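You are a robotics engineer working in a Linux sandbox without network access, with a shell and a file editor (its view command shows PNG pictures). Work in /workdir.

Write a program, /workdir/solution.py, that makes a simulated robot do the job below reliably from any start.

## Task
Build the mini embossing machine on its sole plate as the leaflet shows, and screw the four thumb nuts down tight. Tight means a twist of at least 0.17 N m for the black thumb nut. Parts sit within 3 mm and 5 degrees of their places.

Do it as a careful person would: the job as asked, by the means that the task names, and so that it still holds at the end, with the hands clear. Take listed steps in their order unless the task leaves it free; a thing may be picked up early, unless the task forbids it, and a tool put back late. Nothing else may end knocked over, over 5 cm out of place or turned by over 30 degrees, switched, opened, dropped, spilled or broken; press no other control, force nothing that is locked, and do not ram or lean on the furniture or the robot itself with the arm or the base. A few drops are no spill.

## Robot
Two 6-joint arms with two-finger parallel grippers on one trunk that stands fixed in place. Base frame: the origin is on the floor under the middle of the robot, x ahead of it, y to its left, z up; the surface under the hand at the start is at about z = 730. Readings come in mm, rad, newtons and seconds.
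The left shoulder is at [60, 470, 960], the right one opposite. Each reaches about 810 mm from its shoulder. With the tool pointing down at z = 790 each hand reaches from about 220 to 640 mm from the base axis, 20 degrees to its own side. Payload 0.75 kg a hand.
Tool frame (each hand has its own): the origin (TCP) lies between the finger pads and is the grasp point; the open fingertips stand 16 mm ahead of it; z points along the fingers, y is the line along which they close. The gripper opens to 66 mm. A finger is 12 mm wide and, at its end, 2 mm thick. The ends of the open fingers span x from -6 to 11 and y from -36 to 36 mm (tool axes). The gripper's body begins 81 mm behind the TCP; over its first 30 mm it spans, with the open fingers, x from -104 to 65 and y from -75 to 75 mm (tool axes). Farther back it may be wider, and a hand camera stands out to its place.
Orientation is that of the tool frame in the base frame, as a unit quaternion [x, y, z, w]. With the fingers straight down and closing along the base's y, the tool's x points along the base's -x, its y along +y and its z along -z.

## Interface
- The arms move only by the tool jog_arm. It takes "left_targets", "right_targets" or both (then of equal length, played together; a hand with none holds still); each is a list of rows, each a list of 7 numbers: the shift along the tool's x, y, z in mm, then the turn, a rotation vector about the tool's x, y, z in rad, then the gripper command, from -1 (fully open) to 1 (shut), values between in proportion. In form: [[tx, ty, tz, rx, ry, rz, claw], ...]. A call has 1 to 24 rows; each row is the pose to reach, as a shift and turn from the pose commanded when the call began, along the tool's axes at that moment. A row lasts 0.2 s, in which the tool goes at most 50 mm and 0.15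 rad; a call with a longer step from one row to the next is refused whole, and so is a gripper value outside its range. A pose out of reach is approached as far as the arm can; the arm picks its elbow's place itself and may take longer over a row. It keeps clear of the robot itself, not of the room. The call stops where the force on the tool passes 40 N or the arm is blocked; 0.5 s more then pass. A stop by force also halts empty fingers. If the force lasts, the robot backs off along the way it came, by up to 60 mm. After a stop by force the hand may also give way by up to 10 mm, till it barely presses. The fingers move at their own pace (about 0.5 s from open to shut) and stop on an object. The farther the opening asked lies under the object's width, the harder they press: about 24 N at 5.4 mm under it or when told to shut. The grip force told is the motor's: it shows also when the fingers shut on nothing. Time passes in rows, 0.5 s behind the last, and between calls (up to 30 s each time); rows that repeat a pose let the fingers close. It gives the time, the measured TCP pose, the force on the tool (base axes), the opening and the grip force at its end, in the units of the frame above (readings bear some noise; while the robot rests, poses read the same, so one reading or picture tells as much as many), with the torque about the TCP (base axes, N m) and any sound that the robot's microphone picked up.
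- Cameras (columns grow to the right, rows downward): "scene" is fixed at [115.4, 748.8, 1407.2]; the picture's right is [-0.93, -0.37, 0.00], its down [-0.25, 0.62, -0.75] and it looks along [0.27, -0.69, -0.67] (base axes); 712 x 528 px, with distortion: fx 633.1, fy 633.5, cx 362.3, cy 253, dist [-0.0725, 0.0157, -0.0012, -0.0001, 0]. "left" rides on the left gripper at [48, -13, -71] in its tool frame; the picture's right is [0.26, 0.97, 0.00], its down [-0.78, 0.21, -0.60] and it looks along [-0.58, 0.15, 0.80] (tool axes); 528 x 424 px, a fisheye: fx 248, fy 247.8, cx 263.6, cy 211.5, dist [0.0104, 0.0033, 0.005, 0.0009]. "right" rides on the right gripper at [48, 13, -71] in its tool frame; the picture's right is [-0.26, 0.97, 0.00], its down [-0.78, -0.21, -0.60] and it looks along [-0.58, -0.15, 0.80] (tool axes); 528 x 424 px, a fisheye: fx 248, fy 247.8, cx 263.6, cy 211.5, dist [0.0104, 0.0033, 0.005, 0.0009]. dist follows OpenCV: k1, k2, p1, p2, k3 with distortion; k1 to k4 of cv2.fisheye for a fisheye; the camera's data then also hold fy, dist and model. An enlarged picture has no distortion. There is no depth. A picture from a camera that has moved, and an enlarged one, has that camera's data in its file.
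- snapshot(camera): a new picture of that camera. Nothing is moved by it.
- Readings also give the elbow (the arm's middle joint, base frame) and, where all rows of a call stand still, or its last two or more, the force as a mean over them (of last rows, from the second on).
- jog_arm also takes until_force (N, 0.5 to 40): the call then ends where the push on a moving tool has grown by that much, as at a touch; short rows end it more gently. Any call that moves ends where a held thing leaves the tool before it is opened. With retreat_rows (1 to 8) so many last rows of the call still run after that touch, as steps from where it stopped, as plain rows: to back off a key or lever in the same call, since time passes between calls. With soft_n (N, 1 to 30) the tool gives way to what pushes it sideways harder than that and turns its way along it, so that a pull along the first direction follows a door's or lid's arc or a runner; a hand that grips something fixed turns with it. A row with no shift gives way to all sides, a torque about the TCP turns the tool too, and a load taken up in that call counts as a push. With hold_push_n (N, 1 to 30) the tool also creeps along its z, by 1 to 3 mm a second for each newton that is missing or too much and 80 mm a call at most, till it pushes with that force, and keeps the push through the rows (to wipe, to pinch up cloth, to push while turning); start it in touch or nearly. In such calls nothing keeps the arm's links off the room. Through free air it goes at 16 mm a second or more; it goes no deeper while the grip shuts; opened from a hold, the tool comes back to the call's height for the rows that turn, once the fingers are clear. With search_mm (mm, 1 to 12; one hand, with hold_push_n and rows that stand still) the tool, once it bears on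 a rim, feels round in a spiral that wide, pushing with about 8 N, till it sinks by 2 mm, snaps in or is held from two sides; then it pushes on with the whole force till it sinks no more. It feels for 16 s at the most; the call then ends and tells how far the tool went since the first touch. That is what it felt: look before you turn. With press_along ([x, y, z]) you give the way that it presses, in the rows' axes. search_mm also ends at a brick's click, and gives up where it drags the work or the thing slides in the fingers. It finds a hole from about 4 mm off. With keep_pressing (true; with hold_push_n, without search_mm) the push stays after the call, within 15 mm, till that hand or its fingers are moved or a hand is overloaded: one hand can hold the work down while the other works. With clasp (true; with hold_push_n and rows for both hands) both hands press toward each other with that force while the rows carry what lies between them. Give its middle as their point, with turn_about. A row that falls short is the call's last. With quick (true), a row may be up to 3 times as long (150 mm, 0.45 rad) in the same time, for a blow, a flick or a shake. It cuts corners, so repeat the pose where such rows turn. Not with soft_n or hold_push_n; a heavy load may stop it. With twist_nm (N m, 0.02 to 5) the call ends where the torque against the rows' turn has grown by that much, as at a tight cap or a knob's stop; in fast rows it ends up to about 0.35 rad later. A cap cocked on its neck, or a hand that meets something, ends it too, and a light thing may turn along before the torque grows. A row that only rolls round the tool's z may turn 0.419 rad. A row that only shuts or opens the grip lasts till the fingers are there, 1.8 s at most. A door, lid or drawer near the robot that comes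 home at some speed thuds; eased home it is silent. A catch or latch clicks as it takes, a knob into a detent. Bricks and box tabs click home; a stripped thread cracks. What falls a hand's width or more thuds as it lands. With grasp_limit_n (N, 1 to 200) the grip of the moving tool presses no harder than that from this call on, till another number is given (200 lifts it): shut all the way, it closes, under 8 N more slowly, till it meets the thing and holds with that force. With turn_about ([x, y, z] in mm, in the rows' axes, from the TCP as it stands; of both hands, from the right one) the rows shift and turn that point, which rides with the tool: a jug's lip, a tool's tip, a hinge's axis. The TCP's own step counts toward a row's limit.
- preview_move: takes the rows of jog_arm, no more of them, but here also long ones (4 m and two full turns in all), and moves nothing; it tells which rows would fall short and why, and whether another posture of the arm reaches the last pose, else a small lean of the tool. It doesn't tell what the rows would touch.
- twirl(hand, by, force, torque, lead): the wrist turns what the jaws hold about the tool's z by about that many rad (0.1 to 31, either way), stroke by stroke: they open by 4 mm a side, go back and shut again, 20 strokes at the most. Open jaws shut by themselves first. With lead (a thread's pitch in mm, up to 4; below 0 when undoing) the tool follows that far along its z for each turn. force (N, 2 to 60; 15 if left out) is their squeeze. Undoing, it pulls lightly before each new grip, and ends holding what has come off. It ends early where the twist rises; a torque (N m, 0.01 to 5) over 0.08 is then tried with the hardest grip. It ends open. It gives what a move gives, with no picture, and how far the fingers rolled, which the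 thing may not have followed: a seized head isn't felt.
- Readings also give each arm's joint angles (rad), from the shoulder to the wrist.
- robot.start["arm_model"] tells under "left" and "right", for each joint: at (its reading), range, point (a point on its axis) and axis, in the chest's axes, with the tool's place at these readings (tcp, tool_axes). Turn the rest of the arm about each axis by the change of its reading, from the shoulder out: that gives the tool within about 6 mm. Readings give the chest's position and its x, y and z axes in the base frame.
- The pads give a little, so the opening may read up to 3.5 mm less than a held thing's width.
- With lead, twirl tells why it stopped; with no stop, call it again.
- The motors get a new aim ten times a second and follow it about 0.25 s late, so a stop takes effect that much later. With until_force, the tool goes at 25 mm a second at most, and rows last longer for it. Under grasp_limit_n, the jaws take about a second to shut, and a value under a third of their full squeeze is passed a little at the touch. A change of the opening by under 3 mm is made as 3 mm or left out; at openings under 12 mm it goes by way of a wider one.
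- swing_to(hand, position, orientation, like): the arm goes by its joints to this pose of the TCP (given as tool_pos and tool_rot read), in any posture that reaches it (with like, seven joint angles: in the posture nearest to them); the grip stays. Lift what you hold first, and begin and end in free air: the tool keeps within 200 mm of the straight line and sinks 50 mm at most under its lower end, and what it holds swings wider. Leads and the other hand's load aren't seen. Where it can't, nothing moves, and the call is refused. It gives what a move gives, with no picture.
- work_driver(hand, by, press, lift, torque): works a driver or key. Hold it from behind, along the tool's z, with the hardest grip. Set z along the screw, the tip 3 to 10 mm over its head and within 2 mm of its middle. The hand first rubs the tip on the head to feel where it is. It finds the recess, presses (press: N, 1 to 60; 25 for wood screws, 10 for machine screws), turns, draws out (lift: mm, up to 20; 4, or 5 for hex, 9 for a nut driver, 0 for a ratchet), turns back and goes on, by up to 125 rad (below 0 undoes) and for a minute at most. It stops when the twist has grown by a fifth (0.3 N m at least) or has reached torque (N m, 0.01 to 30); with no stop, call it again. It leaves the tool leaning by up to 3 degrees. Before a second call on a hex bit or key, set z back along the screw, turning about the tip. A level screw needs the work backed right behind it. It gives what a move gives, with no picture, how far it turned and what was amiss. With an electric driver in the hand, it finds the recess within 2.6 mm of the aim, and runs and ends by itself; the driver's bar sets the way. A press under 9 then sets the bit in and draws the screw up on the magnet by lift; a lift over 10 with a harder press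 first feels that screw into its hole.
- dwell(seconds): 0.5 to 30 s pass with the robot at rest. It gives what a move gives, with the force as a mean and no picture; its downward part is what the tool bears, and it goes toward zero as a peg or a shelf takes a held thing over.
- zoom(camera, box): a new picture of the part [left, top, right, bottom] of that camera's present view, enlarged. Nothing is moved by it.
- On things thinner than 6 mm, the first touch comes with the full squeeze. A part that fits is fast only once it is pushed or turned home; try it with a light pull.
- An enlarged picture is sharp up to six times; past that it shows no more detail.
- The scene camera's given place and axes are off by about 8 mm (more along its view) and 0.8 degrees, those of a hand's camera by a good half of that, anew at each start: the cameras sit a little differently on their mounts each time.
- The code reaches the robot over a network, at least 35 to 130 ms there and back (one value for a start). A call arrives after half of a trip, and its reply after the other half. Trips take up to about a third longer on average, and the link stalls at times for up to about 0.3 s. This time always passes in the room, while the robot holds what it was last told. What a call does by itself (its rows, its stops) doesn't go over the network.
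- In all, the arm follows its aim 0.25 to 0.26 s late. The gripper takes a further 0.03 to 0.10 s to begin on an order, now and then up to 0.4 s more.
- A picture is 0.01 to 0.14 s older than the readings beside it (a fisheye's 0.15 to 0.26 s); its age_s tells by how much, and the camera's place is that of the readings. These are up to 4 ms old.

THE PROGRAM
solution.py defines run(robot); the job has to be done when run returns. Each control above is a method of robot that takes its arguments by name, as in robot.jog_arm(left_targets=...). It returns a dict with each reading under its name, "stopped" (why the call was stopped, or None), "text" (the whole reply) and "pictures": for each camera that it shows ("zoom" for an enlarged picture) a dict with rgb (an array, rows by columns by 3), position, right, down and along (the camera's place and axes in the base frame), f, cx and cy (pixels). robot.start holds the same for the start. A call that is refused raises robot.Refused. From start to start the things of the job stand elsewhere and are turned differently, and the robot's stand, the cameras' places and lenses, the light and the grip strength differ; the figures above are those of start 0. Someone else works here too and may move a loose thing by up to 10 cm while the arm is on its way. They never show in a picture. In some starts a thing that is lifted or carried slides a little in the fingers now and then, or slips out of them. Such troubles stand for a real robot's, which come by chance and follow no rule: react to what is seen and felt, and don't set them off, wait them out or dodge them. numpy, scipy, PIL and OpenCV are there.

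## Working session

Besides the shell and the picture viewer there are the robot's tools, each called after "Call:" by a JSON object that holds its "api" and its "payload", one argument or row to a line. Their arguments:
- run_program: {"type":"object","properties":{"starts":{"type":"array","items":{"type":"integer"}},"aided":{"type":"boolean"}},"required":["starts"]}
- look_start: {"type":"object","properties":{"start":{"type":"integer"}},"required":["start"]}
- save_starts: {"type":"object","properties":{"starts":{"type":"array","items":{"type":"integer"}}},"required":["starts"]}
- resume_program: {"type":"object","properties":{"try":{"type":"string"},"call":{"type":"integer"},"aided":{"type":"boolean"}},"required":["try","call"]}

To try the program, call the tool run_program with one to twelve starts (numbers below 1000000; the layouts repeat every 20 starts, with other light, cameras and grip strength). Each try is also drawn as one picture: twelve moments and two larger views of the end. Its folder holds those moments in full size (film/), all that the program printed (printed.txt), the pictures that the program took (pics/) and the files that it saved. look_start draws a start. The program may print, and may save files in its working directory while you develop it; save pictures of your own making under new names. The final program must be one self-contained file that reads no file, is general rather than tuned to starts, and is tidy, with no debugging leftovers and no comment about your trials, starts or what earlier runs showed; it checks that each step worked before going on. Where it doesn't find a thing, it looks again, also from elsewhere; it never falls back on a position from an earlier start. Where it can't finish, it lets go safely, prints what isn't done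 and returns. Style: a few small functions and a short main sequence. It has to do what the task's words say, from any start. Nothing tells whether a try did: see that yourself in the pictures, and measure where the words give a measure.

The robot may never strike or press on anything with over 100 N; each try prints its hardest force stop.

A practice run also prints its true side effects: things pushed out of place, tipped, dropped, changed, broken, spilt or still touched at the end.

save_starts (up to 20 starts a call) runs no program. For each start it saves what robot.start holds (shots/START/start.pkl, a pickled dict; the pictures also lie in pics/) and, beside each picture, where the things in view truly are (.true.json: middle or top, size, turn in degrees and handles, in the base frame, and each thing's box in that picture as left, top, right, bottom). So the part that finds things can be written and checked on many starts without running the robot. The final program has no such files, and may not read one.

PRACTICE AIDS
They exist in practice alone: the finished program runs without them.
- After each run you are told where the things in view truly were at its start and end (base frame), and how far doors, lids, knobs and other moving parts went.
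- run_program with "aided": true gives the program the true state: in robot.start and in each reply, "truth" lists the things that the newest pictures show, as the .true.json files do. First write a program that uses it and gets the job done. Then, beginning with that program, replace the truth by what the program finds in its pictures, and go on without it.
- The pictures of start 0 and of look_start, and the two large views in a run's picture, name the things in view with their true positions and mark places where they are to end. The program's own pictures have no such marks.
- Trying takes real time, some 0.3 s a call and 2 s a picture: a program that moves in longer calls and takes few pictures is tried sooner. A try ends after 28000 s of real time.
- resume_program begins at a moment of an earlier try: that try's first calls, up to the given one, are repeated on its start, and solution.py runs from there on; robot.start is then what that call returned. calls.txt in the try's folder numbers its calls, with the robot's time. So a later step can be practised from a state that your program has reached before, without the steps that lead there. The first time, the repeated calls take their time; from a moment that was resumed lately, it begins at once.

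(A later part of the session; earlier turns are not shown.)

```bash
cd /workdir; cat src/f_*.py src/g_*.py
```

```text
Match = collections.namedtuple('Match', 'evidence share place')
LYING = np.diag([5, 5, .3, .002, .002, .15])
FREE = np.diag([5, 5, 8, .15, .15, .15])


def find_edges(picture, shape, place, reach):
    """For the shape's visible edge pieces: where they are, their normals and lengths in the picture,
    and how far off and how clear the best edge within reach (pixels) is."""
    index = shape.edges(apply(inv(place), picture.camera[:3, 3]))
    points = apply(place, shape.middles[index])
    pixels = picture.project(points)
    along = picture.project(points + shape.steps[index] @ place[:3, :3].T) - pixels
    good = picture.shows(points) & (norm(along, axis=1) > .5)
    if good.sum() < 8:
        return None
    points, pixels, along = points[good], pixels[good], along[good]
    normals, offsets = unit(along)[:, ::-1] * [1, -1], np.arange(-reach - 2, reach + 3)
    spots = (pixels[:, None, None] + normals[:, None, None] * offsets[:, None, None]
             + along[:, None, None] * np.linspace(-.4, .4, 5)[:, None]).astype(np.float32).reshape(len(points), -1, 2)
    values = cv2.remap(picture.tones, spots, None, cv2.INTER_LINEAR, borderMode=cv2.BORDER_REPLICATE)
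    values = values.reshape(len(points), -1, 5, 3).mean(2)
    rise = np.where(shape.thin[index[good], None], 3 * (values[:, 2:] + values[:, :-2] - 2 * values[:, 1:-1]).sum(2).clip(0),
                    norm(values[:, 2:] - values[:, :-2], axis=2))
    before, here, after = rise[:, :-2], rise[:, 1:-1], rise[:, 2:]
    peak = (here > before) & (here >= after)
    offsets = offsets[2:-2] + peak * .5 * (before - after) / np.minimum(before - 2 * here + after, -1e-6)
    clear = peak * np.tanh((here / .45) ** 2)
    best = np.arange(len(points)), (clear * here ** .25 * np.exp(-(offsets / reach) ** 2)).argmax(1)
    return points, normals, norm(along, axis=1), offsets[best], clear[best], shape.drawn[index[good]]


def fit(picture, shape, start, spread, reaches=(12, 8, 6, 4, 3, 3)):
    """Moves a shape from its start pose till its edges lie on the picture's. The spread (6 x n) holds the likely
    shifts and turns about the shape's middle, in world axes. Gives the pose and the share of edges borne out."""
    middle, moved, place = apply(start, shape.middle), np.zeros(spread.shape[1]), start
    for reach in reaches:
        found = find_edges(picture, shape, place, reach)
        if found is None:
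            return Match(-1e3, 0, start)
        points, normals, lengths, offsets, clear, drawn = found
        pixels = picture.project(points)
        slopes = np.stack([((picture.project(points + .1 * axis) - pixels) * normals).sum(1) * 10 for axis in (X, Y, Z)], 1)
        jacobian, step = np.c_[slopes, np.cross(points - apply(place, shape.middle), slopes)] @ spread, 0 * moved
        for _ in range(6):
            errors = offsets - jacobian @ step
            weight = clear * lengths.clip(max=12) / 12 / (1 + (errors / reach * 2.5) ** 2) ** 2 * (3 / reach) ** 2
            step += np.linalg.solve(jacobian.T * weight @ jacobian + np.eye(len(step)), jacobian.T * weight @ errors - moved - step)
        moved += step
        place = pose(middle + spread[:3] @ moved, spread[3:] @ moved) @ pose(-middle) @ start
    across, along = (abs(((pixels[:, None] - pixels) * way).sum(2)) for way in (normals, normals[:, ::-1] * [1, -1]))
    crowd = (np.exp(-(across / 2.5) ** 2) * (1 - along / lengths).clip(0)).sum(1)
    lengths = lengths / crowd * norm(middle - picture.camera[:3, 3]) / picture.focal[0]
    borne = (clear * np.exp(-(errors / 2) ** 2)) @ lengths
    return Match(borne - np.where(drawn, .25, .4) @ lengths, borne / lengths.sum(), place)


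def colour_maps(rgb, grey):
    """How well colours suit each paint, from 0 to 1, given the colour of the mat."""
    r, g, b = np.moveaxis(np.log((rgb + 4.) / (grey + 4.)), -1, 0)
    warmth, light = r - b, (r + g + b) / 3
    rules = {'teal': -warmth - .25, 'orange': np.minimum(warmth - .5, 2 * (r - g - .27)),
             'cream': np.minimum(.33 - abs(warmth - .08), light + .6), 'steel': .35 - abs(warmth),
             'black': np.minimum(.45 - abs(warmth), -.25 - light), 'wood': np.minimum(warmth - .17, light + .8)}
    return {name: np.clip(.5 + 5 * rule, 0, 1) for name, rule in rules.items()}


class Plan:
    """A picture redrawn as if from straight above."""

    def __init__(self, picture, middle, half, step):
        self.eye, self.step, self.corner = picture.camera[:3, 3], step, middle[:2] - half
        size = int(2 * half / step)
        self.spots = np.dstack([np.indices((size, size)).T * step + self.corner, np.zeros((size, size))])
        pixels = picture.project(self.spots).astype(np.float32)
        self.rgb = cv2.remap(blur(picture.rgb, max(.5, step * picture.focal[0] / self.eye[2] / 2.5)), pixels, None, cv2.INTER_LINEAR)
        seen = picture.shows(self.spots[1::3, 1::3].reshape(-1, 3)).astype(np.float32)
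        self.seen = cv2.resize(seen.reshape(int(len(seen) ** .5), -1), (size, size)) > .9
        self.edges = np.where(self.seen, edge_maps(self.rgb, 3), np.float32(.25))
        self.colours = colour_maps(blur(self.rgb.astype(np.float32), 1), picture.grey)

    def guesses(self, kind, count):
        """The poses at which the outline of a kind of part, seen from above, fits best."""
        found, size = [], len(self.rgb)
        for rest in kind.found_in:
            index = kind.shape.edges(apply(inv(rest), 1e4 * Z))
            points, steps = apply(rest, kind.shape.middles[index]), kind.shape.steps[index] @ rest[:3, :3].T
            height = np.median(points[:, 2])
            keep = (abs(points[:, 2] - height) < 8) & (norm(steps[:, :2], axis=1) > .7) & ~kind.shape.drawn[index]
            points, steps = points[keep], steps[keep]
            scale = self.eye[2] / (self.eye[2] - height + 5) / self.step
            reach = int(norm(points[:, :2], axis=1).max() * scale) + 2
            edges = [np.pad(edges, reach, constant_values=.25) for edges in self.edges]
            paint = np.pad(np.where(self.seen, self.colours[kind.colour], .5).astype(np.float32), reach, constant_values=.5)
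            best, yaws = np.zeros((size, size), np.float32), np.zeros((size, size))
            for yaw in np.arange(0, 180, 6 if reach * self.step > 25 else 20):
                turned, run = apply(spin(Z, yaw), points)[:, :2] * scale, apply(spin(Z, yaw), steps)
                bins = np.round(np.arctan2(run[:, 1], run[:, 0]) * 8 / np.pi).astype(int) % 8
                score = sum(edges[k][v:v + size, u:u + size] for k, (u, v) in zip(bins, turned.round().astype(int) + reach))
                inner = (turned[::4] * .6).round().astype(int) + reach
                score *= sum(paint[v:v + size, u:u + size] for u, v in inner) / len(inner) / len(bins)
                yaws[score > best], best = yaw, np.maximum(best, score)
            peaks = np.argwhere((best == cv2.dilate(best, np.ones((9, 9)))) & (best > .3) & self.seen)
            for v, u in sorted(peaks, key=lambda peak: -best[tuple(peak)])[:count]:
                spots = [self.eye + (self.spots[v, u] - self.eye) * (1 - (height + level) / self.eye[2]) - height * Z
                         for level in (0, TABLE)]
                spot = spots[int(ground(spots[0]) < 0)]
                found.append((best[v, u], pose(spot, np.radians(yaws[v, u]) * Z) @ rest))
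        return sorted(found, key=lambda guess: -guess[0])


def paint(picture, kind, place):
    """How well the colour at a pose suits a kind of part, from 0 to 1."""
    points = apply(place, (kind.shape.skin[::3] + kind.shape.middle * .25) / 1.25)
    pixels = picture.project(points)[picture.shows(points)].round().astype(int)
    colours = picture.rgb[pixels[:, 1], pixels[:, 0]]
    return colour_maps(colours, picture.grey)[kind.colour].mean() if len(colours) > len(points) / 3 else 0


def ways_to_lie(kind, rest, spot):
    """Poses in which a part may rest at a spot: flat on the mat or the table, or leaning off the board's edge."""
    inside, ways = np.r_[spot[:2] - BOARD[0], BOARD[1] - spot[:2]], [(0, ground(spot))]
    if abs(inside.min()) < 15 + norm(kind.shape.corners - kind.shape.middle, axis=1).max():
        ways = [(0, 0), *((tilt, TABLE) for tilt in (0, 12, 22, 32)[int(inside.min() > 12):4 if kind.tips else 1])]
    for tilt, level in ways:
        poses = combos(spin([-Y, X, Y, -X][inside.argmin()], tilt), spin(Z, np.arange(0, 360, 15 if kind is NUT else 5)), rest)
        sunk = apply(poses, kind.shape.corners)[..., 2].min(1) * (tilt > 0)
        yield from np.split(pose((level - sunk)[:, None] * Z) @ poses, 4)


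def sweep(picture, kind, spot, reach=14):
    """Slides the outline of a part, resting in each of its ways, over the picture near a spot. Gives the best poses."""
    shape, eye, pixel = kind.shape, picture.camera[:3, 3], picture.project(spot)
    shrink = (.8 if kind is NUT else 1.5) * picture.focal[0] / norm(spot - eye)
    small = cv2.resize(picture.rgb, None, fx=1 / shrink, fy=1 / shrink, interpolation=cv2.INTER_AREA)
    seen = picture.shows(picture.on_level((lattice(*map(range, small.shape[:2]))[:, ::-1] + .5) * shrink, spot[2]))
    painted = cv2.dilate(colour_maps(small, picture.grey)[kind.colour], np.ones((3, 3)))
    maps = np.pad((edge_maps(small, 2) * (.3 + .7 * painted) - .25) * seen.reshape(small.shape[:2]), [(0, 0)] + [(2 * reach + 1,) * 2] * 2)
    windows = np.lib.stride_tricks.sliding_window_view(maps, (2 * reach + 1,) * 2, axis=(1, 2))

    def slide(place):
        middle = apply(place, shape.middle)
        place = pose(picture.on_level(pixel, middle[2]) - middle) @ place
        index = shape.edges(apply(inv(place), eye))
        index = index[~shape.drawn[index] | (kind is NUT)]
        index = index[::len(index) // 70 + 1]
        a, b = (picture.project(apply(place, shape.middles[index] + k * shape.steps[index])) / shrink for k in (0, 1))
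        bins = np.round(np.arctan2(*(b - a).T[::-1]) * 8 / np.pi).astype(int) % 8
        u, v = (a.astype(int) + reach + 1).clip(0, np.array(windows.shape[2:0:-1]) - 1).T
        score = np.tensordot(norm(b - a, axis=1) / norm(b - a, axis=1).sum(), windows[bins, v, u], 1)
        shift = (np.array(np.unravel_index(score.argmax(), score.shape)[::-1]) - reach) * shrink
        return score.max(), pose(picture.on_level(pixel + shift, middle[2]) - picture.on_level(pixel, middle[2])) @ place

    for k, rest in enumerate(kind.found_in):
        found = [max(map(slide, poses), key=lambda entry: entry[0]) for poses in ways_to_lie(kind, rest, spot)]
        yield from (place for _, place in sorted(found, key=lambda entry: -entry[0])[:3 if k else 10])


def best_of(matches):
    return max(matches, key=lambda match: match.evidence)


def identify(picture, kind, spot, known=()):
    """The best match for a kind of part near a spot: lying flat in one of its ways, or else at a slant."""
    def refine(starts, spread):
        matches = [fit(picture, kind.shape, place, spread, (8, 6, 4, 3, 3)) for place in starts]
        leading = sorted(matches, key=lambda match: -match.evidence)[:1 if kind.tips else 8]
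        return matches + [fit(picture, kind.shape, match.place @ twin, spread, (5, 4, 3, 3)) for match in leading for twin in kind.twins]

    flat = refine([*known, *sweep(picture, kind, spot)], LYING)
    best = max(flat, key=lambda match: match.evidence + 20 * kind.in_holder(match.place))
    if kind.tips:
        slanted = best_of(refine([match.place for match in sorted(flat, key=lambda match: -match.evidence)[:12]], FREE))
        best = slanted if slanted.evidence > best.evidence + .6 * len(kind.shape.middles) ** .5 else best
    known = any(norm(apply(place, kind.shape.middle) - apply(best.place, kind.shape.middle)) < 6 for place in known)
    colour = 1 if known else min(1, 1.5 * paint(picture, kind, best.place))
    return best._replace(share=best.share * colour * (1.1 if kind.colour == 'steel' else 1))


# ---------------------------------------------------------------- what stands where

CLEAR, SURE, LIKELY = .76, .69, .52
VIEWS = (-90, 90), (60, 110), (50, 330), (-100, 340)
MORE_VIEWS = (-20, 220), (-20, 440), (-170, 220), (0, 0), (110, 220), (-180, 30), (-150, 480), (80, 480), (-20, 580)
FARTHEST = 190, 590
BOARD_RIM = Shape([prism(lattice(*BOARD.T), -1, 0)]).middles


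class Part:
    """A part at a pose, with the share of its edges that a picture bore out. Halfway, it is on its way to a seat."""

    def __init__(self, kind, place, share=1., halfway=False):
        self.kind, self.place, self.share, self.halfway = kind, place, share, halfway
        self.middle, self.skin = apply(place, kind.shape.middle), apply(place, kind.shape.skin)
        self.cells = set(map(tuple, np.round(self.skin[:, :2] / 5)))

    def overlaps(self, other):
        return len(self.cells & other.cells) > .4 * min(len(self.cells), len(other.cells))


def cradle(part):
    """Points on the wooden cradle of a roller or the hood."""
    along, points = part.place[:3, 1], lattice(range(-36, 37, 4), (-36, -32, -28, 28, 32, 36), (4, 8))
    if part.kind is not HOOD:
        points = lattice(range(-18, 19, 4), (-47, -42, -37, 37, 42, 47), np.arange(part.kind.holder + 6, 0, -5))
    return points @ [np.cross(along, Z), along, Z] + part.place[:3, 3] * [1, 1, 0]


def find_pegs(plan):
    """Points on the small wooden pegs that stand on the mat."""
    wood = (plan.colours['wood'] > .5) & plan.seen
    _, _, stats, centres = cv2.connectedComponentsWithStats(wood.astype(np.uint8))
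    spots = np.insert(centres[(stats[:, cv2.CC_STAT_AREA] > 3) & (stats[:, 2:4].max(1) < 10)] * plan.step + plan.corner, 2, 0, axis=1)
    spots += (plan.eye - spots) * 5 / plan.eye[2]
    spots = spots[(ground(spots + 6) == 0) & (ground(spots - 6) == 0) & (norm(spots - plan.eye, axis=1) < 1.35 * plan.eye[2])]
    return (spots[:, None] * [1, 1, 0] + prism(ring(3, 6), 3, 7)).reshape(-1, 3)


class Bench:
    """The arms, the loose parts, the parts that are built in, and what else is in the way."""

    def __init__(self, robot):
        self.arms = Arm(robot, 'left'), Arm(robot, 'right')
        self.sightings, self.built, self.pegs, self.cradles = [], [], np.zeros((0, 3)), np.zeros((0, 3))
        self.lost_at, self.searched, self.attempt = np.zeros(2), set(), None

    def use(self, arm):
        """Makes room for an arm."""
        self.arms[arm is self.arms[0]].park()
        return arm

    def note_mishap(self):
        """Makes the posture of the last attempt less welcome, and a new search worth while."""
        if self.attempt:
            arm, tool = self.attempt
            arm.mishaps.append(arm.solve(tool))
        self.searched, self.attempt = set(), None

    def obstacles(self, without=None):
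        parts = [part.skin for part in self.loose + self.built if part is not without]
        return np.vstack([PLATE.skin, BOARD_RIM, self.pegs, self.cradles, *parts]).astype(np.float32)

    def close_up(self, arm, point, span=150):
        """An enlarged picture that knows what the machine hides in it."""
        picture = arm.zoom(point, span)
        if norm(point[:2]) < 180:
            picture.blockers += [(PLATE, np.eye(4)), *((part.kind.shape, part.place) for part in self.built)]
        return picture

    @property
    def loose(self):
        """The best sightings that go together. The roller with the crank comes first, as it holds the plain one's shape."""
        ranked, parts = sorted(self.sightings, key=lambda part: -part.share), []
        for part in [part for part in ranked if part.kind is CRANKED][:1] + ranked:
            if sum(other.kind is part.kind for other in parts + self.built) < part.kind.count and not any(map(part.overlaps, parts)):
                parts.append(part)
        return parts

    def forget(self, part):
        self.sightings = [other for other in self.sightings if not other.overlaps(part)]
        self.lost_at = part.middle[:2]

    def missing(self, kind, share=SURE):
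        return kind.count - sum(part.kind is kind and part.share > share for part in self.loose + self.built)

    def doubts(self, kind):
        """Sightings of a kind that a second look may bear out."""
        parts = [part for part in self.loose if part.share > SURE]
        known = len(parts)
        for part in sorted(self.sightings, key=lambda part: -part.share):
            if part.kind is kind and not any(map(part.overlaps, parts)):
                parts.append(part)
        return parts[known:known + 3]

    def scan(self, spot, kinds=KINDS, unlike=False):
        """Looks down on a spot and notes the pegs and the parts of these kinds around it."""
        arm = self.use(self.arms[int(spot[1] < 0)])
        if not arm.view([*spot, 0], 270, unlike=[arm.joints] * unlike):
            return
        picture = arm.look()
        plan = Plan(picture, np.array([*spot, 0]), 190, 1.6)
        self.pegs = np.vstack([self.pegs, find_pegs(plan)])
        for kind in kinds:
            tried = [part for part in self.loose if part.share > CLEAR and part.kind is not PLAIN]
            if not self.missing(kind, CLEAR):
                continue
            guesses = [Part(kind, place) for score, place in plan.guesses(kind, 5) if score > .44]
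            for guess in [part for part in self.doubts(kind) if norm(part.middle[:2] - spot) < 60] + guesses:
                if not on_plate(guess.middle) and (abs(guess.middle[:2]) < FARTHEST).all() and not any(map(guess.overlaps, tried)):
                    match = identify(self.close_up(arm, guess.middle, 90 if kind is NUT else 170), kind, guess.middle)
                    tried.append(guess)
                    if match.share > LIKELY:
                        self.sightings.append(Part(kind, match.place, match.share))

    def search(self, kind):
        """Looks round for the missing parts of a kind, from where one was last lost outward."""
        spots = sorted(((x, sign * y) for x, y in VIEWS + MORE_VIEWS for sign in (1, -1)), key=lambda spot: norm(spot - self.lost_at))
        for spot in [self.lost_at] * self.lost_at.any().item() + [part.middle[:2] for part in self.doubts(kind)] + spots:
            if self.missing(kind):
                self.scan(spot, [kind], unlike=True)
        self.searched.add(kind)

    def find(self, kind):
        """The loose parts of a kind. Where a search has not found them all, it makes do with those that it has."""
        for _ in range(2):
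            if kind not in self.searched or not any(part.kind is kind for part in self.loose):
                self.search(kind)
        return [part for part in self.loose if part.kind is kind]

    def survey(self):
        for arm, sign in zip(self.arms, (1, -1)):
            calibrate(self.use(arm))
            for x, y in VIEWS:
                self.scan((x, sign * y))
        for kind in KINDS:
            self.search(kind)
        self.cradles = np.vstack([self.cradles, *(cradle(part) for part in self.loose if part.kind.in_holder(part.place))])
```

```bash
cd /workdir; cat src/h_*.py
```

```text
# ---------------------------------------------------------------- planning

EXTRA_MOVE = 4
FIRST_TURN = 60
STROKE_OPENING = 38
PAD = TIP - 5 * Z
MISHAP_RANGE = np.array([.2, .3, .4, .6, .4, .6])
SKEWS = np.vstack([0 * Z, *(sign * angle * np.eye(3) for sign in (-1, 1) for angle in (9, 18, 27, 38, 50))])
Hold = collections.namedtuple('Hold', 'tool opening place seat')


def clearance(tool, opening, points):
    """How far the hand is from the nearest of the points; below zero where it meets them."""
    local = apply(inv(tool).astype(np.float32), points)
    x, y, back = abs(local[:, 0] - TIP[0]), abs(local[:, 1]) - opening / 2, TIP[2] - local[:, 2]
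    fingers = np.max([-back, x - np.minimum(4.5 + .35 * back, 29), .115 * back - y, y - np.minimum(2 + .49 * back, 28.5)], 0)
    body = local[back > 65]
    return min(fingers.min(initial=99), np.maximum(HAND_BOXES[:, :1] - body, body - HAND_BOXES[:, 1:]).max(2).min(initial=99))


@functools.cache
def usable_grasps(kind):
    """The grasps in which only the pads touch the part, their widths, and a toll for being off its middle."""
    skin, pads = kind.shape.skin.astype(np.float32), apply(kind.grasps, PAD[None])[:, 0]
    good = np.array([clearance(grasp, min(width + 8, OPEN), skin) > 2.5 for grasp, width in zip(kind.grasps, kind.widths)])
    tolls = (norm(pads - kind.shape.middle * (kind is not CRANKED), axis=1) / 40) ** 2 + kind.tolls
    return kind.grasps[good], kind.widths[good], tolls[good]


def awkwardness(arm, ways, leeway=0):
    """What it costs an arm to take its tool through a few poses, for many such ways at once.
    Postures in which something went wrong before cost more."""
    joints, slack = arm.solve(ways), arm.slack(ways).min(0) + .03 * leeway
    smooth = abs(np.diff(joints, axis=0)).max((0, -1)) < 1.2
    toll = sum(3 * np.exp(-(((joints[0] - mishap) / MISHAP_RANGE) ** 2).sum(-1)) for mishap in arm.mishaps)
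    return np.where(smooth & (slack > 0), .15 / (slack.clip(0) + .05) + toll, np.inf)


def bites(tool, width, skin):
    """Whether both pads find a part as they shut."""
    local = apply(inv(tool), skin)
    across = local[(abs(local[:, 0] - TIP[0]) < 5) & (local[:, 2] < TIP[2] - 3), 1]
    return len(across) > 0 and np.ptp(across) > width - 1


class Placement:
    """A place for a part, as poses that all do, with what each grasp costs each arm in each of them.
    The ways are these poses, the same raised, and any others that the part must take. Obstacles are checked only on demand.
    Where the poses are askew to a part, it is the pads' middle that stays where it would be on that part."""

    def __init__(self, arms, ways, grasps, obstacles, spares, toll=0, askew_to=None, seats=None, leeway=0):
        self.poses, (self.grasps, self.widths, _), self.spares, self.seats = ways[0], grasps, spares, seats
        self.askew_to, self.leeway, self.others = askew_to, leeway, ways[2:]
        self.obstacles = obstacles[norm(obstacles[:, :2] - self.poses[:, :2, 3].mean(0), axis=1) < 280]
        self.backdrop = max(162, self.poses[0, 0, 3] + 50)
        unskewed = self.poses if askew_to is None else np.resize(askew_to.place @ askew_to.kind.same, self.poses.shape)
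        self.shifts = (unskewed - self.poses)[:, :3] @ (self.grasps @ np.r_[PAD, 1]).T
        heights = (self.poses[:, None, 2:3] @ self.grasps)[:, :, 0]
        n, g = np.nonzero(heights[..., 2] < .05 + .1 * leeway)
        lowest = (heights[n, g, :3] @ hand_corners(self.widths.min()).T).min(1) + heights[n, g, 3] + self.shifts[n, 2, g]
        n, g = (index[lowest + leeway > ground(self.poses[:, :3, 3]).min()] for index in (n, g))
        posture = 3 * (1 + heights[n, g, 2]) + .5 * (-heights[n, g, 0]).clip(0) + np.broadcast_to(toll, len(self.poses))[n]
        tools = np.array(ways)[:, n] @ self.grasps[g]
        tools[..., :3, 3] += self.shifts[n, :, g]
        self.costs = np.full((len(arms), len(self.grasps), len(self.poses)), np.inf, np.float32)
        self.costs[:, g, n] = [awkwardness(arm, tools, leeway) + posture for arm in arms]
        self.best, self.holds = self.costs.min(2), {}

    def room(self, tool, opening):
        corners = apply(tool, hand_corners(opening))
        room = min(1 + 1.5 * (corners[:, 2] - ground(corners)).min(), (self.backdrop + .3 * corners[:, 2] - corners[:, 0]).min(), 9)
        if room + self.leeway > 1:
            room = min(room, clearance(tool, opening, self.obstacles[self.obstacles[:, 2] > corners[:, 2].min() - 9]))
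        return room + self.leeway

    def hold(self, arm, g):
        """An arm's best hold with a grasp, now with the obstacles taken into its cost."""
        while np.isfinite(self.best[arm, g]) and (g, n := self.costs[arm, g].argmin()) not in self.holds:
            place = pose(self.shifts[n, :, g]) @ self.poses[n]
            tool = place @ self.grasps[g]
            room, opening = max(((self.room(tool, opening), opening) for opening in np.minimum(self.widths[g] + self.spares, OPEN)),
                                key=lambda entry: entry[0])
            room = min([room] + [self.room(way[n] @ self.grasps[g], opening) for way in self.others if room > 1])
            works = room > 1 and (self.askew_to is None or bites(tool, self.widths[g], self.askew_to.skin))
            self.costs[:, g, n] += 8 / (room + 1) - .8 if works else np.inf
            self.holds[g, n] = Hold(tool, opening, place, None if self.seats is None else self.seats[n])
            self.best[:, g] = self.costs[:, g].min(1)
        return self.holds.get((g, self.costs[arm, g].argmin()))


def entry_height(kind):
    """The height from which a part goes straight down to its seat."""
    return ROD_TOP + 12 + 11 * (kind.colour == 'steel')


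def rise_of(part):
    """How far a part has to go straight up to be free."""
    return max(entry_height(part.kind) - part.kind.level(part.place), 10) if on_plate(part.middle) else 50


def lying(arms, part, grasps, obstacles, skewed=False, leeway=0):
    """Where a part lies. Fingers that come at a skew turn it as they shut, most readily about an upright axis."""
    kind, skews = part.kind, SKEWS if skewed else SKEWS[:1]
    poses = combos(part.place, pose(turn=np.radians(skews)), kind.same)
    toll = np.repeat(norm(skews, axis=1) / 5 - abs(skews @ part.place[2, :3]) / 10, len(kind.same))
    return Placement(arms, [poses, pose(rise_of(part) * Z) @ poses], grasps, np.vstack([obstacles, part.skin], dtype=np.float32),
                     np.array([10, 18, 28, 42][:4 if skewed else 2]), toll, part if skewed else None, leeway=leeway)


def seated(arms, kind, seats, grasps, obstacles, leeway=0):
    """Seats in the machine. Where the hand can't go all the way, the part may be let go a little higher."""
    lifts = np.array([lift for lift in kind.lifts if lift == kind.lifts[0] or seats[0][2, 3] + lift < ROD_TOP - 10])
    poses = combos(pose(np.outer(lifts, Z)), seats, kind.same)
    ways = [poses, pose(np.outer(entry_height(kind) - kind.level(poses), Z)) @ poses]
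    if kind is NUT:
        ways += [poses @ spin(Z, -FIRST_TURN * share) for share in (.5, 1)]
    toll = np.repeat((lifts - lifts[0]) / kind.lifts[-1] * 6, len(poses) // len(lifts))
    seats = combos([np.eye(4)] * len(lifts), seats, kind.same)
    return Placement(arms, ways, grasps, obstacles, np.array([6]), toll, seats=seats, leeway=leeway)


def stopovers(arms, kind, grasps, obstacles):
    """Free places on the mat in front of the plate, where a part can be set down and taken anew."""
    tree, spots = KDTree(obstacles[obstacles[:, 2] > 1, :2]), lattice(range(-145, -115, 7), range(-140, 141, 10), (0,))
    room, found = tree.query(spots[:, :2])[0].clip(max=60) - abs(spots[:, 1]) / 10, []
    for _ in range(2):
        spot = spots[room.argmax()]
        room[norm(spots - spot, axis=1) < 50] = -np.inf
        for rest, yaw in itertools.product(kind.rests, range(0, 360, 30)):
            poses = pose(spot, np.radians(yaw) * Z) @ rest @ kind.same
            skin = apply(poses[0], kind.shape.skin)
            if tree.query(skin[:, :2])[0].min() > 10 and not any(gap(poses, other.poses[0])[0].min() + gap(poses, other.poses[0])[1].min() < 1 for other in found):
                found.append(Placement(arms, [poses, pose(50 * Z) @ poses], grasps, obstacles, np.array([14]), 2 * (skin[:, 2].max() > 60)))
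    return found


def route(start, goal, stops, tolls):
    """The cheapest way from one placement to another, by two stops at most: its cost, and its first arm, grasp and placement."""
    places = [goal, *stops]
    for _ in range(1000):
        costs, known = np.array([place.best for place in places]) + tolls, sum(len(place.holds) for place in [start, *places])
        onward = [np.r_[0, np.full(len(stops), np.inf)]]
        for _ in range(2):
            arriving = (costs + onward[-1][:, None, None]).min(0)
            onward.append(np.r_[0, (costs[1:] + arriving).min((1, 2)) + EXTRA_MOVE])
        here, leaving, legs = start, start.best + tolls, []
        for rest in onward[::-1]:
            totals = (leaving + costs + rest[:, None, None]).reshape(len(places), -1)
            k = totals.min(1).argmin()
            options = [divmod(index, len(tolls)) for index in np.argsort(totals[k])[:25] if np.isfinite(totals[k, index])]
            if not options:
                return np.inf, None, None, None
            legs.append((totals[k].min(), *options[0], places[k]))
            for option in options:
                if places[k].hold(*option) and np.isfinite(places[k].best[option]):
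                    here.hold(*option)
            here, leaving = places[k], costs[k]
            if here is goal:
                break
        if known == sum(len(place.holds) for place in [start, *places]):
            return legs[0]
    return np.inf, None, None, None


def plan_pick(bench, part, seats):
    """The arm, hold, grasp and width with which to take a part toward a seat, and whether it goes there directly; or None.
    It tries the direct way first, then stopovers, then skewed pinches, and last of all less room for the hand."""
    kind, obstacles, grasps = part.kind, bench.obstacles(without=part), usable_grasps(part.kind)
    arms, stops = bench.arms, []
    for tries, enough in enumerate((2 * EXTRA_MOVE, 5 * EXTRA_MOVE, 8 * EXTRA_MOVE, np.inf)):
        leeway = 1.5 * (tries == 3)
        if tries in (0, 3):
            goal = seated(arms, kind, seats, grasps, obstacles, leeway / 2)
        if tries == 1:
            stops = stopovers(arms, kind, grasps, obstacles)
        else:
            start = lying(arms, part, grasps, obstacles, tries > 1 and kind.tips, leeway)
        cost, arm, g, place = route(start, goal, stops, grasps[2])
        if cost < enough:
            break
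    bench.dev = cost, place and place.hold(arm, g), place and grasps[1][g]  # DEV
    return place and (bench.arms[arm], start.hold(arm, g), grasps[0][g], grasps[1][g], place is goal)


def plan_put(bench, arm, kind, held, seats, direct):
    """The hold in which to let go of a part that the hand has in this pose: at a seat, at a stopover, or None."""
    obstacles, index = bench.obstacles(), bench.arms.index(arm)
    grasps = inv(held)[None], np.array([arm.width + .5]), np.array([5.])
    goal = seated(bench.arms, kind, seats, grasps, obstacles, leeway=1)
    hold = goal.hold(index, 0)
    if goal.best[index, 0] < (4 if direct else 1) * EXTRA_MOVE:
        return hold
    grasps = tuple(map(np.concatenate, zip(grasps, usable_grasps(kind))))
    hand = types.SimpleNamespace(best=np.full((2, len(grasps[0])), np.inf), holds={}, hold=lambda *_: None)
    hand.best[index, 0] = 0
    place = route(hand, seated(bench.arms, kind, seats, grasps, obstacles), stopovers(bench.arms, kind, grasps, obstacles), grasps[2])[3]
    return place and place.hold(index, 0)


def way_in(arm, hold, obstacles):
    """The clearest way into a hold: a pose over it where the hand can open wide, and the pose straight below that
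    from which the hand goes along its fingers."""
    def merit(back):
        near = hold.tool @ pose(-back * Z)
        way = np.vstack([line(hold.tool, near)[::3], pose(np.outer(range(0, 100, 8), Z)) @ near])
        return arm.slack(way[:-6]).min() > 0, min(3, *(clearance(tool, hold.opening, obstacles) for tool in way))
    obstacles = obstacles[norm(obstacles[:, :2] - hold.tool[:2, 3], axis=1) < 280]
    near = hold.tool @ pose(-max((10, 20, 0, 35, 50), key=merit) * Z)
    above = [arm.raised(near, by) for by in range(40, 160, 10)]
    return next((tool for tool in above if clearance(tool, OPEN, obstacles) > 8), above[-1]), near


def plan_stroke(bench, seat):
    """The arm that turns a nut farthest in one stroke, with little lean, and its poses along that stroke."""
    grasps, widths, tolls = (values[usable_grasps(NUT)[1] > 20] for values in usable_grasps(NUT))
    obstacles = bench.obstacles()
    obstacles = obstacles[(obstacles[:, 2] > 99) & (norm(obstacles[:, :2] - seat[:2, 3], axis=1) > 14)]
    turns, options = seat @ spin(Z, -np.arange(0, 360, 5)), []
    for grasp, toll in zip(grasps[grasps[:, 2, 2] < -.55], tolls[grasps[:, 2, 2] < -.55]):
        tools = turns @ grasp
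        for arm in bench.arms:
            costs = awkwardness(arm, np.array([tools, np.roll(tools, -1, 0), pose(30 * Z) @ tools])) + toll
            good = np.isfinite(costs) & (arm.slack(tools) > .04)
            good[good] = [clearance(tool, STROKE_OPENING, obstacles) > 3 for tool in tools[good]]
            runs = np.array([np.r_[np.roll(good, -first)[:42], False].argmin() for first in range(72)])
            first = np.where(runs == runs.max(), np.roll(arm.slack(tools), -runs.max() // 2), -9).argmax()
            merit = runs.max() * np.exp(-costs[(first + runs.max() // 2) % 72] / 10) * (-grasp[2, 2]) ** .7
            options.append((merit, arm, np.roll(tools, -first, 0)[:runs.max()]))
    _, arm, tools = max(options, key=lambda option: option[0])
    if len(tools) < 5:
        raise Trouble('no arm can turn the nut')
    return arm, tools
```

```bash
cd /workdir; cat src/i_*.py src/j_*.py
```

```text
# ---------------------------------------------------------------- moving parts

NEAR_REACHES = 20, 14, 10, 7, 5, 3, 3
NUT_TURNS, NUT_TWIST = 5.8, .22
WOBBLE = np.insert(np.vstack([[0, 0], ring(2, 5)[[0, 2, 4, 1, 3]]]), 2, -4, axis=1)


def span(kind):
    """How many mm a close picture of a part should take in."""
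    return 1.15 * norm(np.ptp(kind.shape.corners, axis=0)) + 25


def nearest(kind, place, like):
    """Of the poses that look the same as a place, the one nearest to another."""
    places = place @ kind.same
    place = places[gap(like, places)[1].argmin()]
    return place @ pose(turn=kind.axis * vector(inv(place) @ like)[3:])


def confirm(bench, arm, part):
    """Looks closely at a part. Gives it as it truly lies, if that is about where it was seen."""
    kind = part.kind
    arm.look()
    picture = bench.close_up(arm, part.middle, span(kind) + 20)
    if on_plate(part.middle):
        match = fit(picture, kind.shape, part.place, FREE / 3)
    else:
        match = identify(picture, kind, part.middle, [part.place])
    seen = Part(kind, nearest(kind, match.place, part.place))
    bench.forget(part)
    if match.share > LIKELY and norm(seen.middle - part.middle) < 6 and gap(seen.place, part.place)[1] < 10:
        return seen
    if match.share > SURE:
        bench.sightings.append(seen)
    raise Trouble(f'the {kind.name} is not where it was seen')


def withdraw(bench, arm, opening, part):
    """Lets go of a part and takes the hand away."""
    arm.load = np.zeros((0, 3))
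    arm.grip(opening)
    above, near = way_in(arm, Hold(arm.tool, opening, None, None), np.vstack([bench.obstacles(), part.skin], dtype=np.float32))
    if arm.insist(arm.solve(np.vstack([line(arm.tool, near), line(near, above)])), pace=12):
        arm.grip(OPEN)


def lower(arm, tool):
    """Goes straight down to a pose in stages, the first one short. False if it sticks."""
    drop = arm.tool[2, 3] - tool[2, 3]
    for height in [*np.arange(drop - 11, 5, -18), 0]:
        stage = pose(height * Z) @ tool
        if not arm.move(stage, pace=6) or arm.tool[2, 3] - stage[2, 3] > 4.5:
            return False
    return arm.settle(tool, within=1, tries=1)


class Carry:
    """A part in a hand, from its picking up on."""

    def __init__(self, bench, part, seats):
        self.bench, self.kind, self.seat = bench, part.kind, None
        plan = plan_pick(bench, part, seats)
        if plan is None:
            bench.forget(part)
            raise Trouble(f'no grasp takes the {part.kind.name} to its seat')
        self.arm, hold, self.grasp, self.width, self.direct = plan
        bench.attempt = self.arm, hold.tool
        above, near = way_in(self.arm, hold, bench.obstacles())
        bench.use(self.arm).travel(above)
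        seen = confirm(bench, self.arm, part)
        shift = seen.place @ inv(part.place)
        self.origin = Hold(shift @ hold.tool, hold.opening, shift @ hold.place, None)
        self.seize(seen, shift @ near)

    def seize(self, part, near):
        arm, (tool, opening, place, _) = self.arm, self.origin
        arm.opening, as_it_lay = opening, nearest(self.kind, part.place, place)
        if arm.move(pose(15 * Z) @ near, pace=20) and arm.settle(pose(15 * Z) @ near, within=1.2, tries=2) and arm.follow(
                arm.solve(np.vstack([line(arm.tool, near), line(near, tool)])), pace=7) and arm.settle(tool, within=1.2, tries=3):
            arm.grip(0)
        if arm.opening or not -3.5 < arm.width - self.width < 3.5 + .4 * gap(as_it_lay, place)[1]:
            withdraw(self.bench, arm, opening, part)
            raise Trouble(f'the fingers missed the {self.kind.name}')
        guesses = [self.squared(inv(arm.tool) @ place), inv(arm.tool) @ as_it_lay]
        self.held, arm.load = guesses[0], apply(guesses[0], self.kind.shape.corners)
        arm.insist(arm.solve(line(arm.tool, arm.raised(tool, rise_of(part)))), pace=12)
        self.measure(guesses)

    @property
    def place(self):
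        return self.arm.tool @ self.held

    def squared(self, held):
        """A pose in the hand, with the pinched faces brought flat onto the pads."""
        held = pose(PAD, np.cross((held @ self.grasp)[:3, 1], Y)) @ pose(-PAD) @ held
        return pose(-apply(held @ self.grasp, PAD) * Y) @ held

    def let_go(self):
        if not self.arm.opening:
            self.bench.lost_at = self.arm.tool[:2, 3]
            withdraw(self.bench, self.arm, min(self.width + 6, OPEN), Part(self.kind, self.place))

    def check(self):
        if self.arm.width < self.width - 4:
            self.let_go()
            raise Trouble(f'the {self.kind.name} slipped out of the fingers')

    def measure(self, guesses):
        """Finds how the part sits between the fingers: square to them, unless it is plainly not."""
        self.check()
        arm, shape = self.arm, self.kind.shape
        picture = self.bench.close_up(arm, apply(arm.tool @ guesses[0], shape.middle), span(self.kind))
        axes = np.kron(np.eye(2), arm.tool[:3, :3])

        def slid(slides, swivels):
            starts = combos(arm.tool, pose(lattice(slides, (0,), (0, 6)) + PAD), spin(Y, np.array(swivels)), pose(-PAD), guesses)
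            return best_of(fit(picture, shape, start, axes * [4, .7, 4, .03, .15, .03], NEAR_REACHES) for start in starts)
        match = slid((0,), (0, -14, 14))
        if match.share < .8 and (other := slid(range(-16, 17, 8), range(-45, 46, 15))).evidence > match.evidence + 15:
            match = other
        self.held = inv(arm.tool) @ match.place
        if gap(self.held, self.squared(self.held))[1] < 4:
            match = fit(picture, shape, arm.tool @ self.squared(self.held), axes * [2, .7, 2, .006, .1, .012], NEAR_REACHES[3:])
            self.held = inv(arm.tool) @ match.place
        arm.load = apply(self.held, shape.corners)

    def bring_over(self, seats):
        """Carries the part to over a seat or a stopover. Gives the hold in which to let go."""
        for _ in range(4):
            hold = plan_put(self.bench, self.arm, self.kind, self.held, seats, self.direct)
            if hold is None:
                raise Trouble(f'the {self.kind.name} is not held in a way that gets it to its seat')
            planned, self.direct, self.bench.attempt = self.held, hold.seat is not None, (self.arm, hold.tool)
            self.arm.travel(pose(rise_of(Part(self.kind, hold.place)) * Z) @ hold.tool)
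            self.check()
            self.seat = hold.seat
            self.arm.look()
            self.measure([planned])
            distance, angle = gap(planned, self.held)
            if distance < 2.5 and angle < 4:
                break
        return hold._replace(tool=hold.place @ inv(self.held))

    def insert(self, hold):
        """Brings the part down into its seat, by feel where it sticks. False if it has not gone in."""
        arm, kind = self.arm, self.kind
        mouth = pose((kind.rim + 4 - kind.level(hold.place)) * Z) @ hold.tool
        arm.move(pose(3 * Z) @ mouth, pace=15)
        arm.settle(mouth, within=.7)
        if kind is NUT:
            return self.start_thread(hold)
        if lower(arm, hold.tool) and kind.level(hold.place) < kind.rim - 5:
            return True
        self.check()
        arm.feel_down()
        self.measure([self.held])
        place = self.place
        arm.move(pose(Z) @ arm.tool)
        return kind.level(place) < kind.rim - 3.5 and norm(place[:2, 3] - hold.place[:2, 3]) < 4 and tilt(kind, place, hold.place) < 8

    def start_thread(self, hold):
        """Feels for the rod's top with the nut's rim, turns the nut to and fro over the rod till it sinks on, and then forward.
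        False if it neither sinks nor withstands a light pull."""
        arm, obstacles = self.arm, self.bench.obstacles()
        tools = hold.place @ spin(Z, -np.arange(0, 2 * FIRST_TURN + 1, 5)) @ inv(self.held)
        free = np.isfinite(awkwardness(arm, np.array([tools[:-1], tools[1:]])))
        free &= [clearance(tool, hold.opening, obstacles) > 2 for tool in tools[1:]]
        tools = tools[:FIRST_TURN // 5 + 1 + np.r_[free[FIRST_TURN // 5:], False].argmin()]
        arm.follow(arm.solve(pose([(-3.5, 0, 5), (-3.5, 0, -4)]) @ tools[0]), pace=6)
        sunk = np.clip(self.place[2, 3] - 1.5, ROD_TOP - 2, ROD_TOP - .4)
        for shift in WOBBLE:
            arm.follow(arm.solve(pose(shift) @ np.vstack([tools[:9], tools[7::-1]])))
            self.check()
            if self.place[2, 3] < sunk:
                break
        else:
            arm.move(pose(14 * Z) @ arm.tool, pace=6)
            if self.place[2, 3] > ROD_TOP + 3:
                return False
        arm.follow(arm.solve(pose([*self.place[:2, 3] - hold.place[:2, 3], -4]) @ tools))
        return True

    def set_down(self, seats):
        """Brings the part down at a seat or a stopover, and gives that hold."""
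        for _ in range(6):
            hold = self.bring_over(seats)
            if hold.seat is None:
                self.arm.move(pose(14 * Z) @ hold.tool, pace=15)
                self.arm.settle(pose(11 * Z) @ hold.tool, within=2)
            if lower(self.arm, hold.tool) if hold.seat is None else self.insert(hold):
                self.check()
                return hold
            self.bench.note_mishap()
            self.arm.move(pose(rise_of(Part(self.kind, hold.place)) * Z) @ hold.tool, pace=12)
            self.measure([self.held])
        raise Trouble(f'the {self.kind.name} does not go down')

    def put_back(self):
        """Takes the part back to where it lay, or else lets go of it where it is. False then."""
        tool, opening, place, _ = self.origin
        part = Part(self.kind, place)
        try:
            self.arm.travel(pose(rise_of(part) * Z) @ tool)
            self.check()
        except Trouble:
            self.let_go()
            return False
        lower(self.arm, tool)
        withdraw(self.bench, self.arm, opening, part)
        self.bench.sightings.append(part)
        return True


def tilt(kind, place, like):
    return gap(nearest(kind, place, like), like)[1]


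def is_seated(kind, place, seat):
    offset = apply(place, kind.shape.middle) - apply(seat, kind.shape.middle)
    if kind is NUT:
        return norm(offset[:2]) < 3 and offset[2] < 10 and place[2, 2] > .97
    if kind is CRANKED:
        return norm(place[:3, 3] - seat[:3, 3]) < 3 and place[1, 1] > np.cos(np.radians(4.5))
    return norm(offset) < 3 and tilt(kind, place, seat) < 4.5


def inspect(bench, arm, kind, seat):
    """The best match for a part that was let go at or over a seat, from nearby or else from above.
    One view tells the distance poorly, so the seat has a say in that."""
    middle, matches, views = apply(seat, kind.shape.middle), [], []
    for again in range(3):
        if again:
            arm.view(middle, 200, unlike=views)
        views.append(arm.joints)
        arm.look()
        picture = bench.close_up(arm, middle, span(kind) + 20)
        heights = [height for height in (0, 4, 8, 16, 24, 32, 44, 56, 70) if kind.level(seat) + height < kind.rim + 15]
        match = best_of(fit(picture, kind.shape, pose(height * Z) @ seat, FREE / 2, NEAR_REACHES[1:]) for height in heights)
        sight = middle - picture.camera[:3, 3]
        share = np.clip((middle - apply(match.place, kind.shape.middle)) @ sight / (sight @ sight), -.01, .01)
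        matches.append(match._replace(place=pose(share * sight) @ match.place))
        if match.share > LIKELY and is_seated(kind, matches[-1].place, seat):
            return matches[-1]
    return best_of(matches)


def screw_down(bench, seat, height):
    """Turns a nut that stands so high over its seat, stroke by stroke, till it resists in two strokes running.
    Gives the arm, whether the nut resisted, and the turns made."""
    arm, stroke = plan_stroke(bench, seat)
    middle = reached = len(stroke) // 2
    hold = Hold(pose(height * Z) @ stroke[middle], STROKE_OPENING, None, None)
    above, near = way_in(arm, hold, bench.obstacles())
    bench.attempt = arm, stroke[middle]
    bench.use(arm).travel(above)
    arm.look()
    arm.opening = STROKE_OPENING
    arm.insist(arm.solve(np.vstack([line(arm.tool, near), line(near, hold.tool)])), pace=10)
    turns, stops = 0, 0
    while turns < height + 2.5 and stops < 2:
        tools = pose(max(height - turns, 0) * Z) @ stroke
        arm.opening = STROKE_OPENING
        arm.insist(arm.solve(tools[reached::-1]))
        arm.settle(tools[0], within=2, tries=2)
        arm.opening = 0
        arm.follow(arm.solve(tools), twist_nm=NUT_TWIST)
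        reached = gap(arm.tool, tools)[1].argmin()
        turns, stops = turns + max(reached, 4) / 72, (stops + 1) * ('torque' in (arm.stopped or ''))
        if abs(arm.width - 23) > 3:
            break
    arm.opening = STROKE_OPENING
    arm.insist(arm.solve(tools[np.linspace(reached, middle, 22).astype(int)]))
    withdraw(bench, arm, STROKE_OPENING, Part(NUT, seat))
    return arm, stops == 2, turns


def tighten(bench, seat):
    """Screws a nut down till it resists and is seen to be low."""
    height = NUT_TURNS
    for _ in range(5):
        try:
            arm, resists, turns = screw_down(bench, seat, height)
            match = inspect(bench, arm, NUT, seat)
            height = np.clip(match.place[2, 3] - seat[2, 3] - .5, 0, height) if match.share > LIKELY else max(height - turns, 0)
            if resists and height < 2:
                return
        except Trouble as trouble:
            print(f'Trying again: {trouble}.')
        bench.note_mishap()
    print('A thumb nut is not tight.')


def check_seat(bench, arm, kind, seat):
    """Notes a part that was let go over a seat as built in, or else as a part to be taken anew."""
    match = inspect(bench, arm, kind, seat)
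    bench.forget(Part(kind, seat))
    if match.share < LIKELY or not is_seated(kind, match.place, seat):
        bench.sightings += [Part(kind, match.place, match.share, halfway=True)] * int(match.share > LIKELY)
        raise Trouble(f'the {kind.name} does not sit in its place')
    bench.built.append(Part(kind, seat))
    if kind is NUT:
        tighten(bench, seat)


def move_part(bench, part, seats):
    """One move of a loose part: into a seat, or to a stopover on its way there. A part lost over a seat may have dropped into it."""
    carry = Carry(bench, part, seats)
    arm, kind = carry.arm, part.kind
    try:
        hold = carry.set_down(seats)
    except Trouble:
        if not arm.opening and carry.put_back() or carry.seat is None:
            raise
        return check_seat(bench, arm, kind, carry.seat)
    part = Part(kind, hold.place if hold.seat is None else carry.place, halfway=True)
    withdraw(bench, arm, hold.opening, part)
    if hold.seat is None:
        bench.sightings.append(part)
    else:
        check_seat(bench, arm, kind, hold.seat)


def build_in(bench, kind, seats):
    """Brings parts of a kind to these seats, the outermost first."""
    for _ in range(8 * len(seats) + 1):
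        free = [seat for seat in seats if all(norm(apply(seat, kind.shape.middle) - part.middle) > 3 for part in bench.built)]
        if not free:
            return
        try:
            parts = bench.find(kind)
            if not parts:
                break
            move_part(bench, max(parts, key=lambda part: (part.halfway, part.share > SURE, abs(part.middle[1]))), free)
        except Trouble as trouble:
            bench.note_mishap()
            print(f'Trying again: {trouble}.')
    raise Trouble(f'the {kind.name} could not be built in')


def run(robot):
    bench = Bench(robot)
    try:
        bench.survey()
        for kind, seats in LEAFLET:
            build_in(bench, kind, seats)
    except (Trouble, robot.Refused) as trouble:
        left = [kind.name for kind in KINDS if sum(part.kind is kind for part in bench.built) < kind.count]
        print(f'Stopped: {trouble}. Not built in: {", ".join(left)}.')
    for arm in bench.arms:
        arm.park()
```

```bash
cd /workdir; export OPENBLAS_NUM_THREADS=1; cat mock.py; time python3 mock.py 3 7 18 2>&1 | tail -30
```

```text
"""kinematic mock: whole flow on true layouts, checks limits and hand collisions"""
from t35 import *
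import types
class Mock:
    class Refused(Exception): pass
    def __init__(s,b):
        s.b=b; s.t=0; s.n=0; s.cmd={a.side:a.read.copy() for a in b.arms}; s.w={a.side:66. for a in b.arms}; s.want=14; s.bad={}; s.last={}
    def jog_arm(s,**k):
        s.n+=1; s.t+=.6
        for a in s.b.arms:
            rows=k.get(a.side+'_targets')
            if not rows: continue
            rows=np.array(rows); assert len(rows)<=24; d=np.diff(rows[:,:6],axis=0,prepend=np.zeros((1,6)))
            assert norm(d[:,:3],axis=1).max()<=50 and norm(d[:,3:],axis=1).max()<=.15
            if 'search_mm' in k: rows[:,:3]=np.array(k['press_along'])*max(0,(a.tool@R.carry.held)[2,3]-10)
            Ts=s.cmd[a.side]@pose(rows[:,:3],rows[:,3:6]); s.cmd[a.side]=Ts[-1]; s.t+=.2*len(rows); o=(1-rows[-1,6])*33; s.w[a.side]=o if o>1 else s.want
            ob=s.b.obstacles(); W=pose(a.errors[:3])@Ts; tree=KDTree(ob)
            for T in W:
                if o>1 or len(a.load):
                    c=clearance(T,s.w[a.side],ob) if not s.nut else 9; z=apply(T,hand_corners(s.w[a.side])); g=(z[:,2]-ground(z)).min()
                    if min(c,g+1)<0: s.bad.setdefault(s.tag+' hand',[]).append(round(float(min(c,g)),1))
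                if a.slack(T[None])[0]<-.06: s.bad.setdefault(s.tag+' limit%d'%np.minimum(a.solve(T)-LIMITS[0],LIMITS[1]-a.solve(T)).argmin(),[]).append(round(float(a.slack(T[None])[0]),2))
        r={'stopped':None}
        if 'twist_nm' in k:
            s.strokes+=1
            if s.strokes>3: r['stopped']='torque'
        for a in s.b.arms:
            T=s.cmd[a.side]; r.update({a.side+'_tool_pos':T[:3,3]+a.shoulder,a.side+'_tool_rot':Rotation.from_matrix(T[:3,:3]).as_quat(),a.side+'_width':s.w[a.side],a.side+'_wrist_force':np.zeros(3),a.side+'_moment':np.zeros(3)})
        return r
m.PLAY=m.PLAY*1e-3; m.SHOULDER=m.SHOULDER*1e-3
m.Arm.look=lambda a:None; m.Arm.zoom=lambda a,*k:types.SimpleNamespace(blockers=[],camera=a.camera)
m.identify=lambda p,k,s,known=():Match(1,.9,known[0]); m.fit=lambda p,sh,T,*a:Match(1,.9,T)
pp=m.plan_pick; sd=m.screw_down
def plan(b,part,seats):
    r=pp(b,part,seats); R.tag=part.kind.name[:6]; R.moves+=1; R.nut=False
    if r: R.want=r[3]-.5
    return r
def screw(*a): R.strokes=0; R.want=22.6; R.tag='screw'; R.nut=True; return sd(*a)
ins=m.Carry.insert
def insert(c,h): R.carry=c; return ins(c,h)
m.Carry.insert=insert; m.plan_pick=plan; m.screw_down=screw
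for n in map(int,sys.argv[1:]):
    b=bench(n); R=Mock(b); R.moves=0; t=time.time()
    for a in b.arms: a.robot=R
    b.survey=lambda:None; b.scan=lambda *a,**k:None; m.Bench=lambda r:b
    m.run(R); m.Bench=Bench; print(n,'built',len(b.built),'moves',R.moves,'calls',R.n,'sim',round(R.t),'cpu',round(time.time()-t),{k:(len(v),min(v)) for k,v in R.bad.items()},flush=True)
3 built 15 moves 20 calls 425 sim 813 cpu 30 {'feed b hand': (4, -1.2)}
7 built 15 moves 18 calls 394 sim 790 cpu 22 {'feed b hand': (6, -2.1)}
18 built 15 moves 19 calls 409 sim 792 cpu 37 {'feed b hand': (6, -1.4)}
real	1m29.717s
user	1m28.416s
sys	0m1.199s
```

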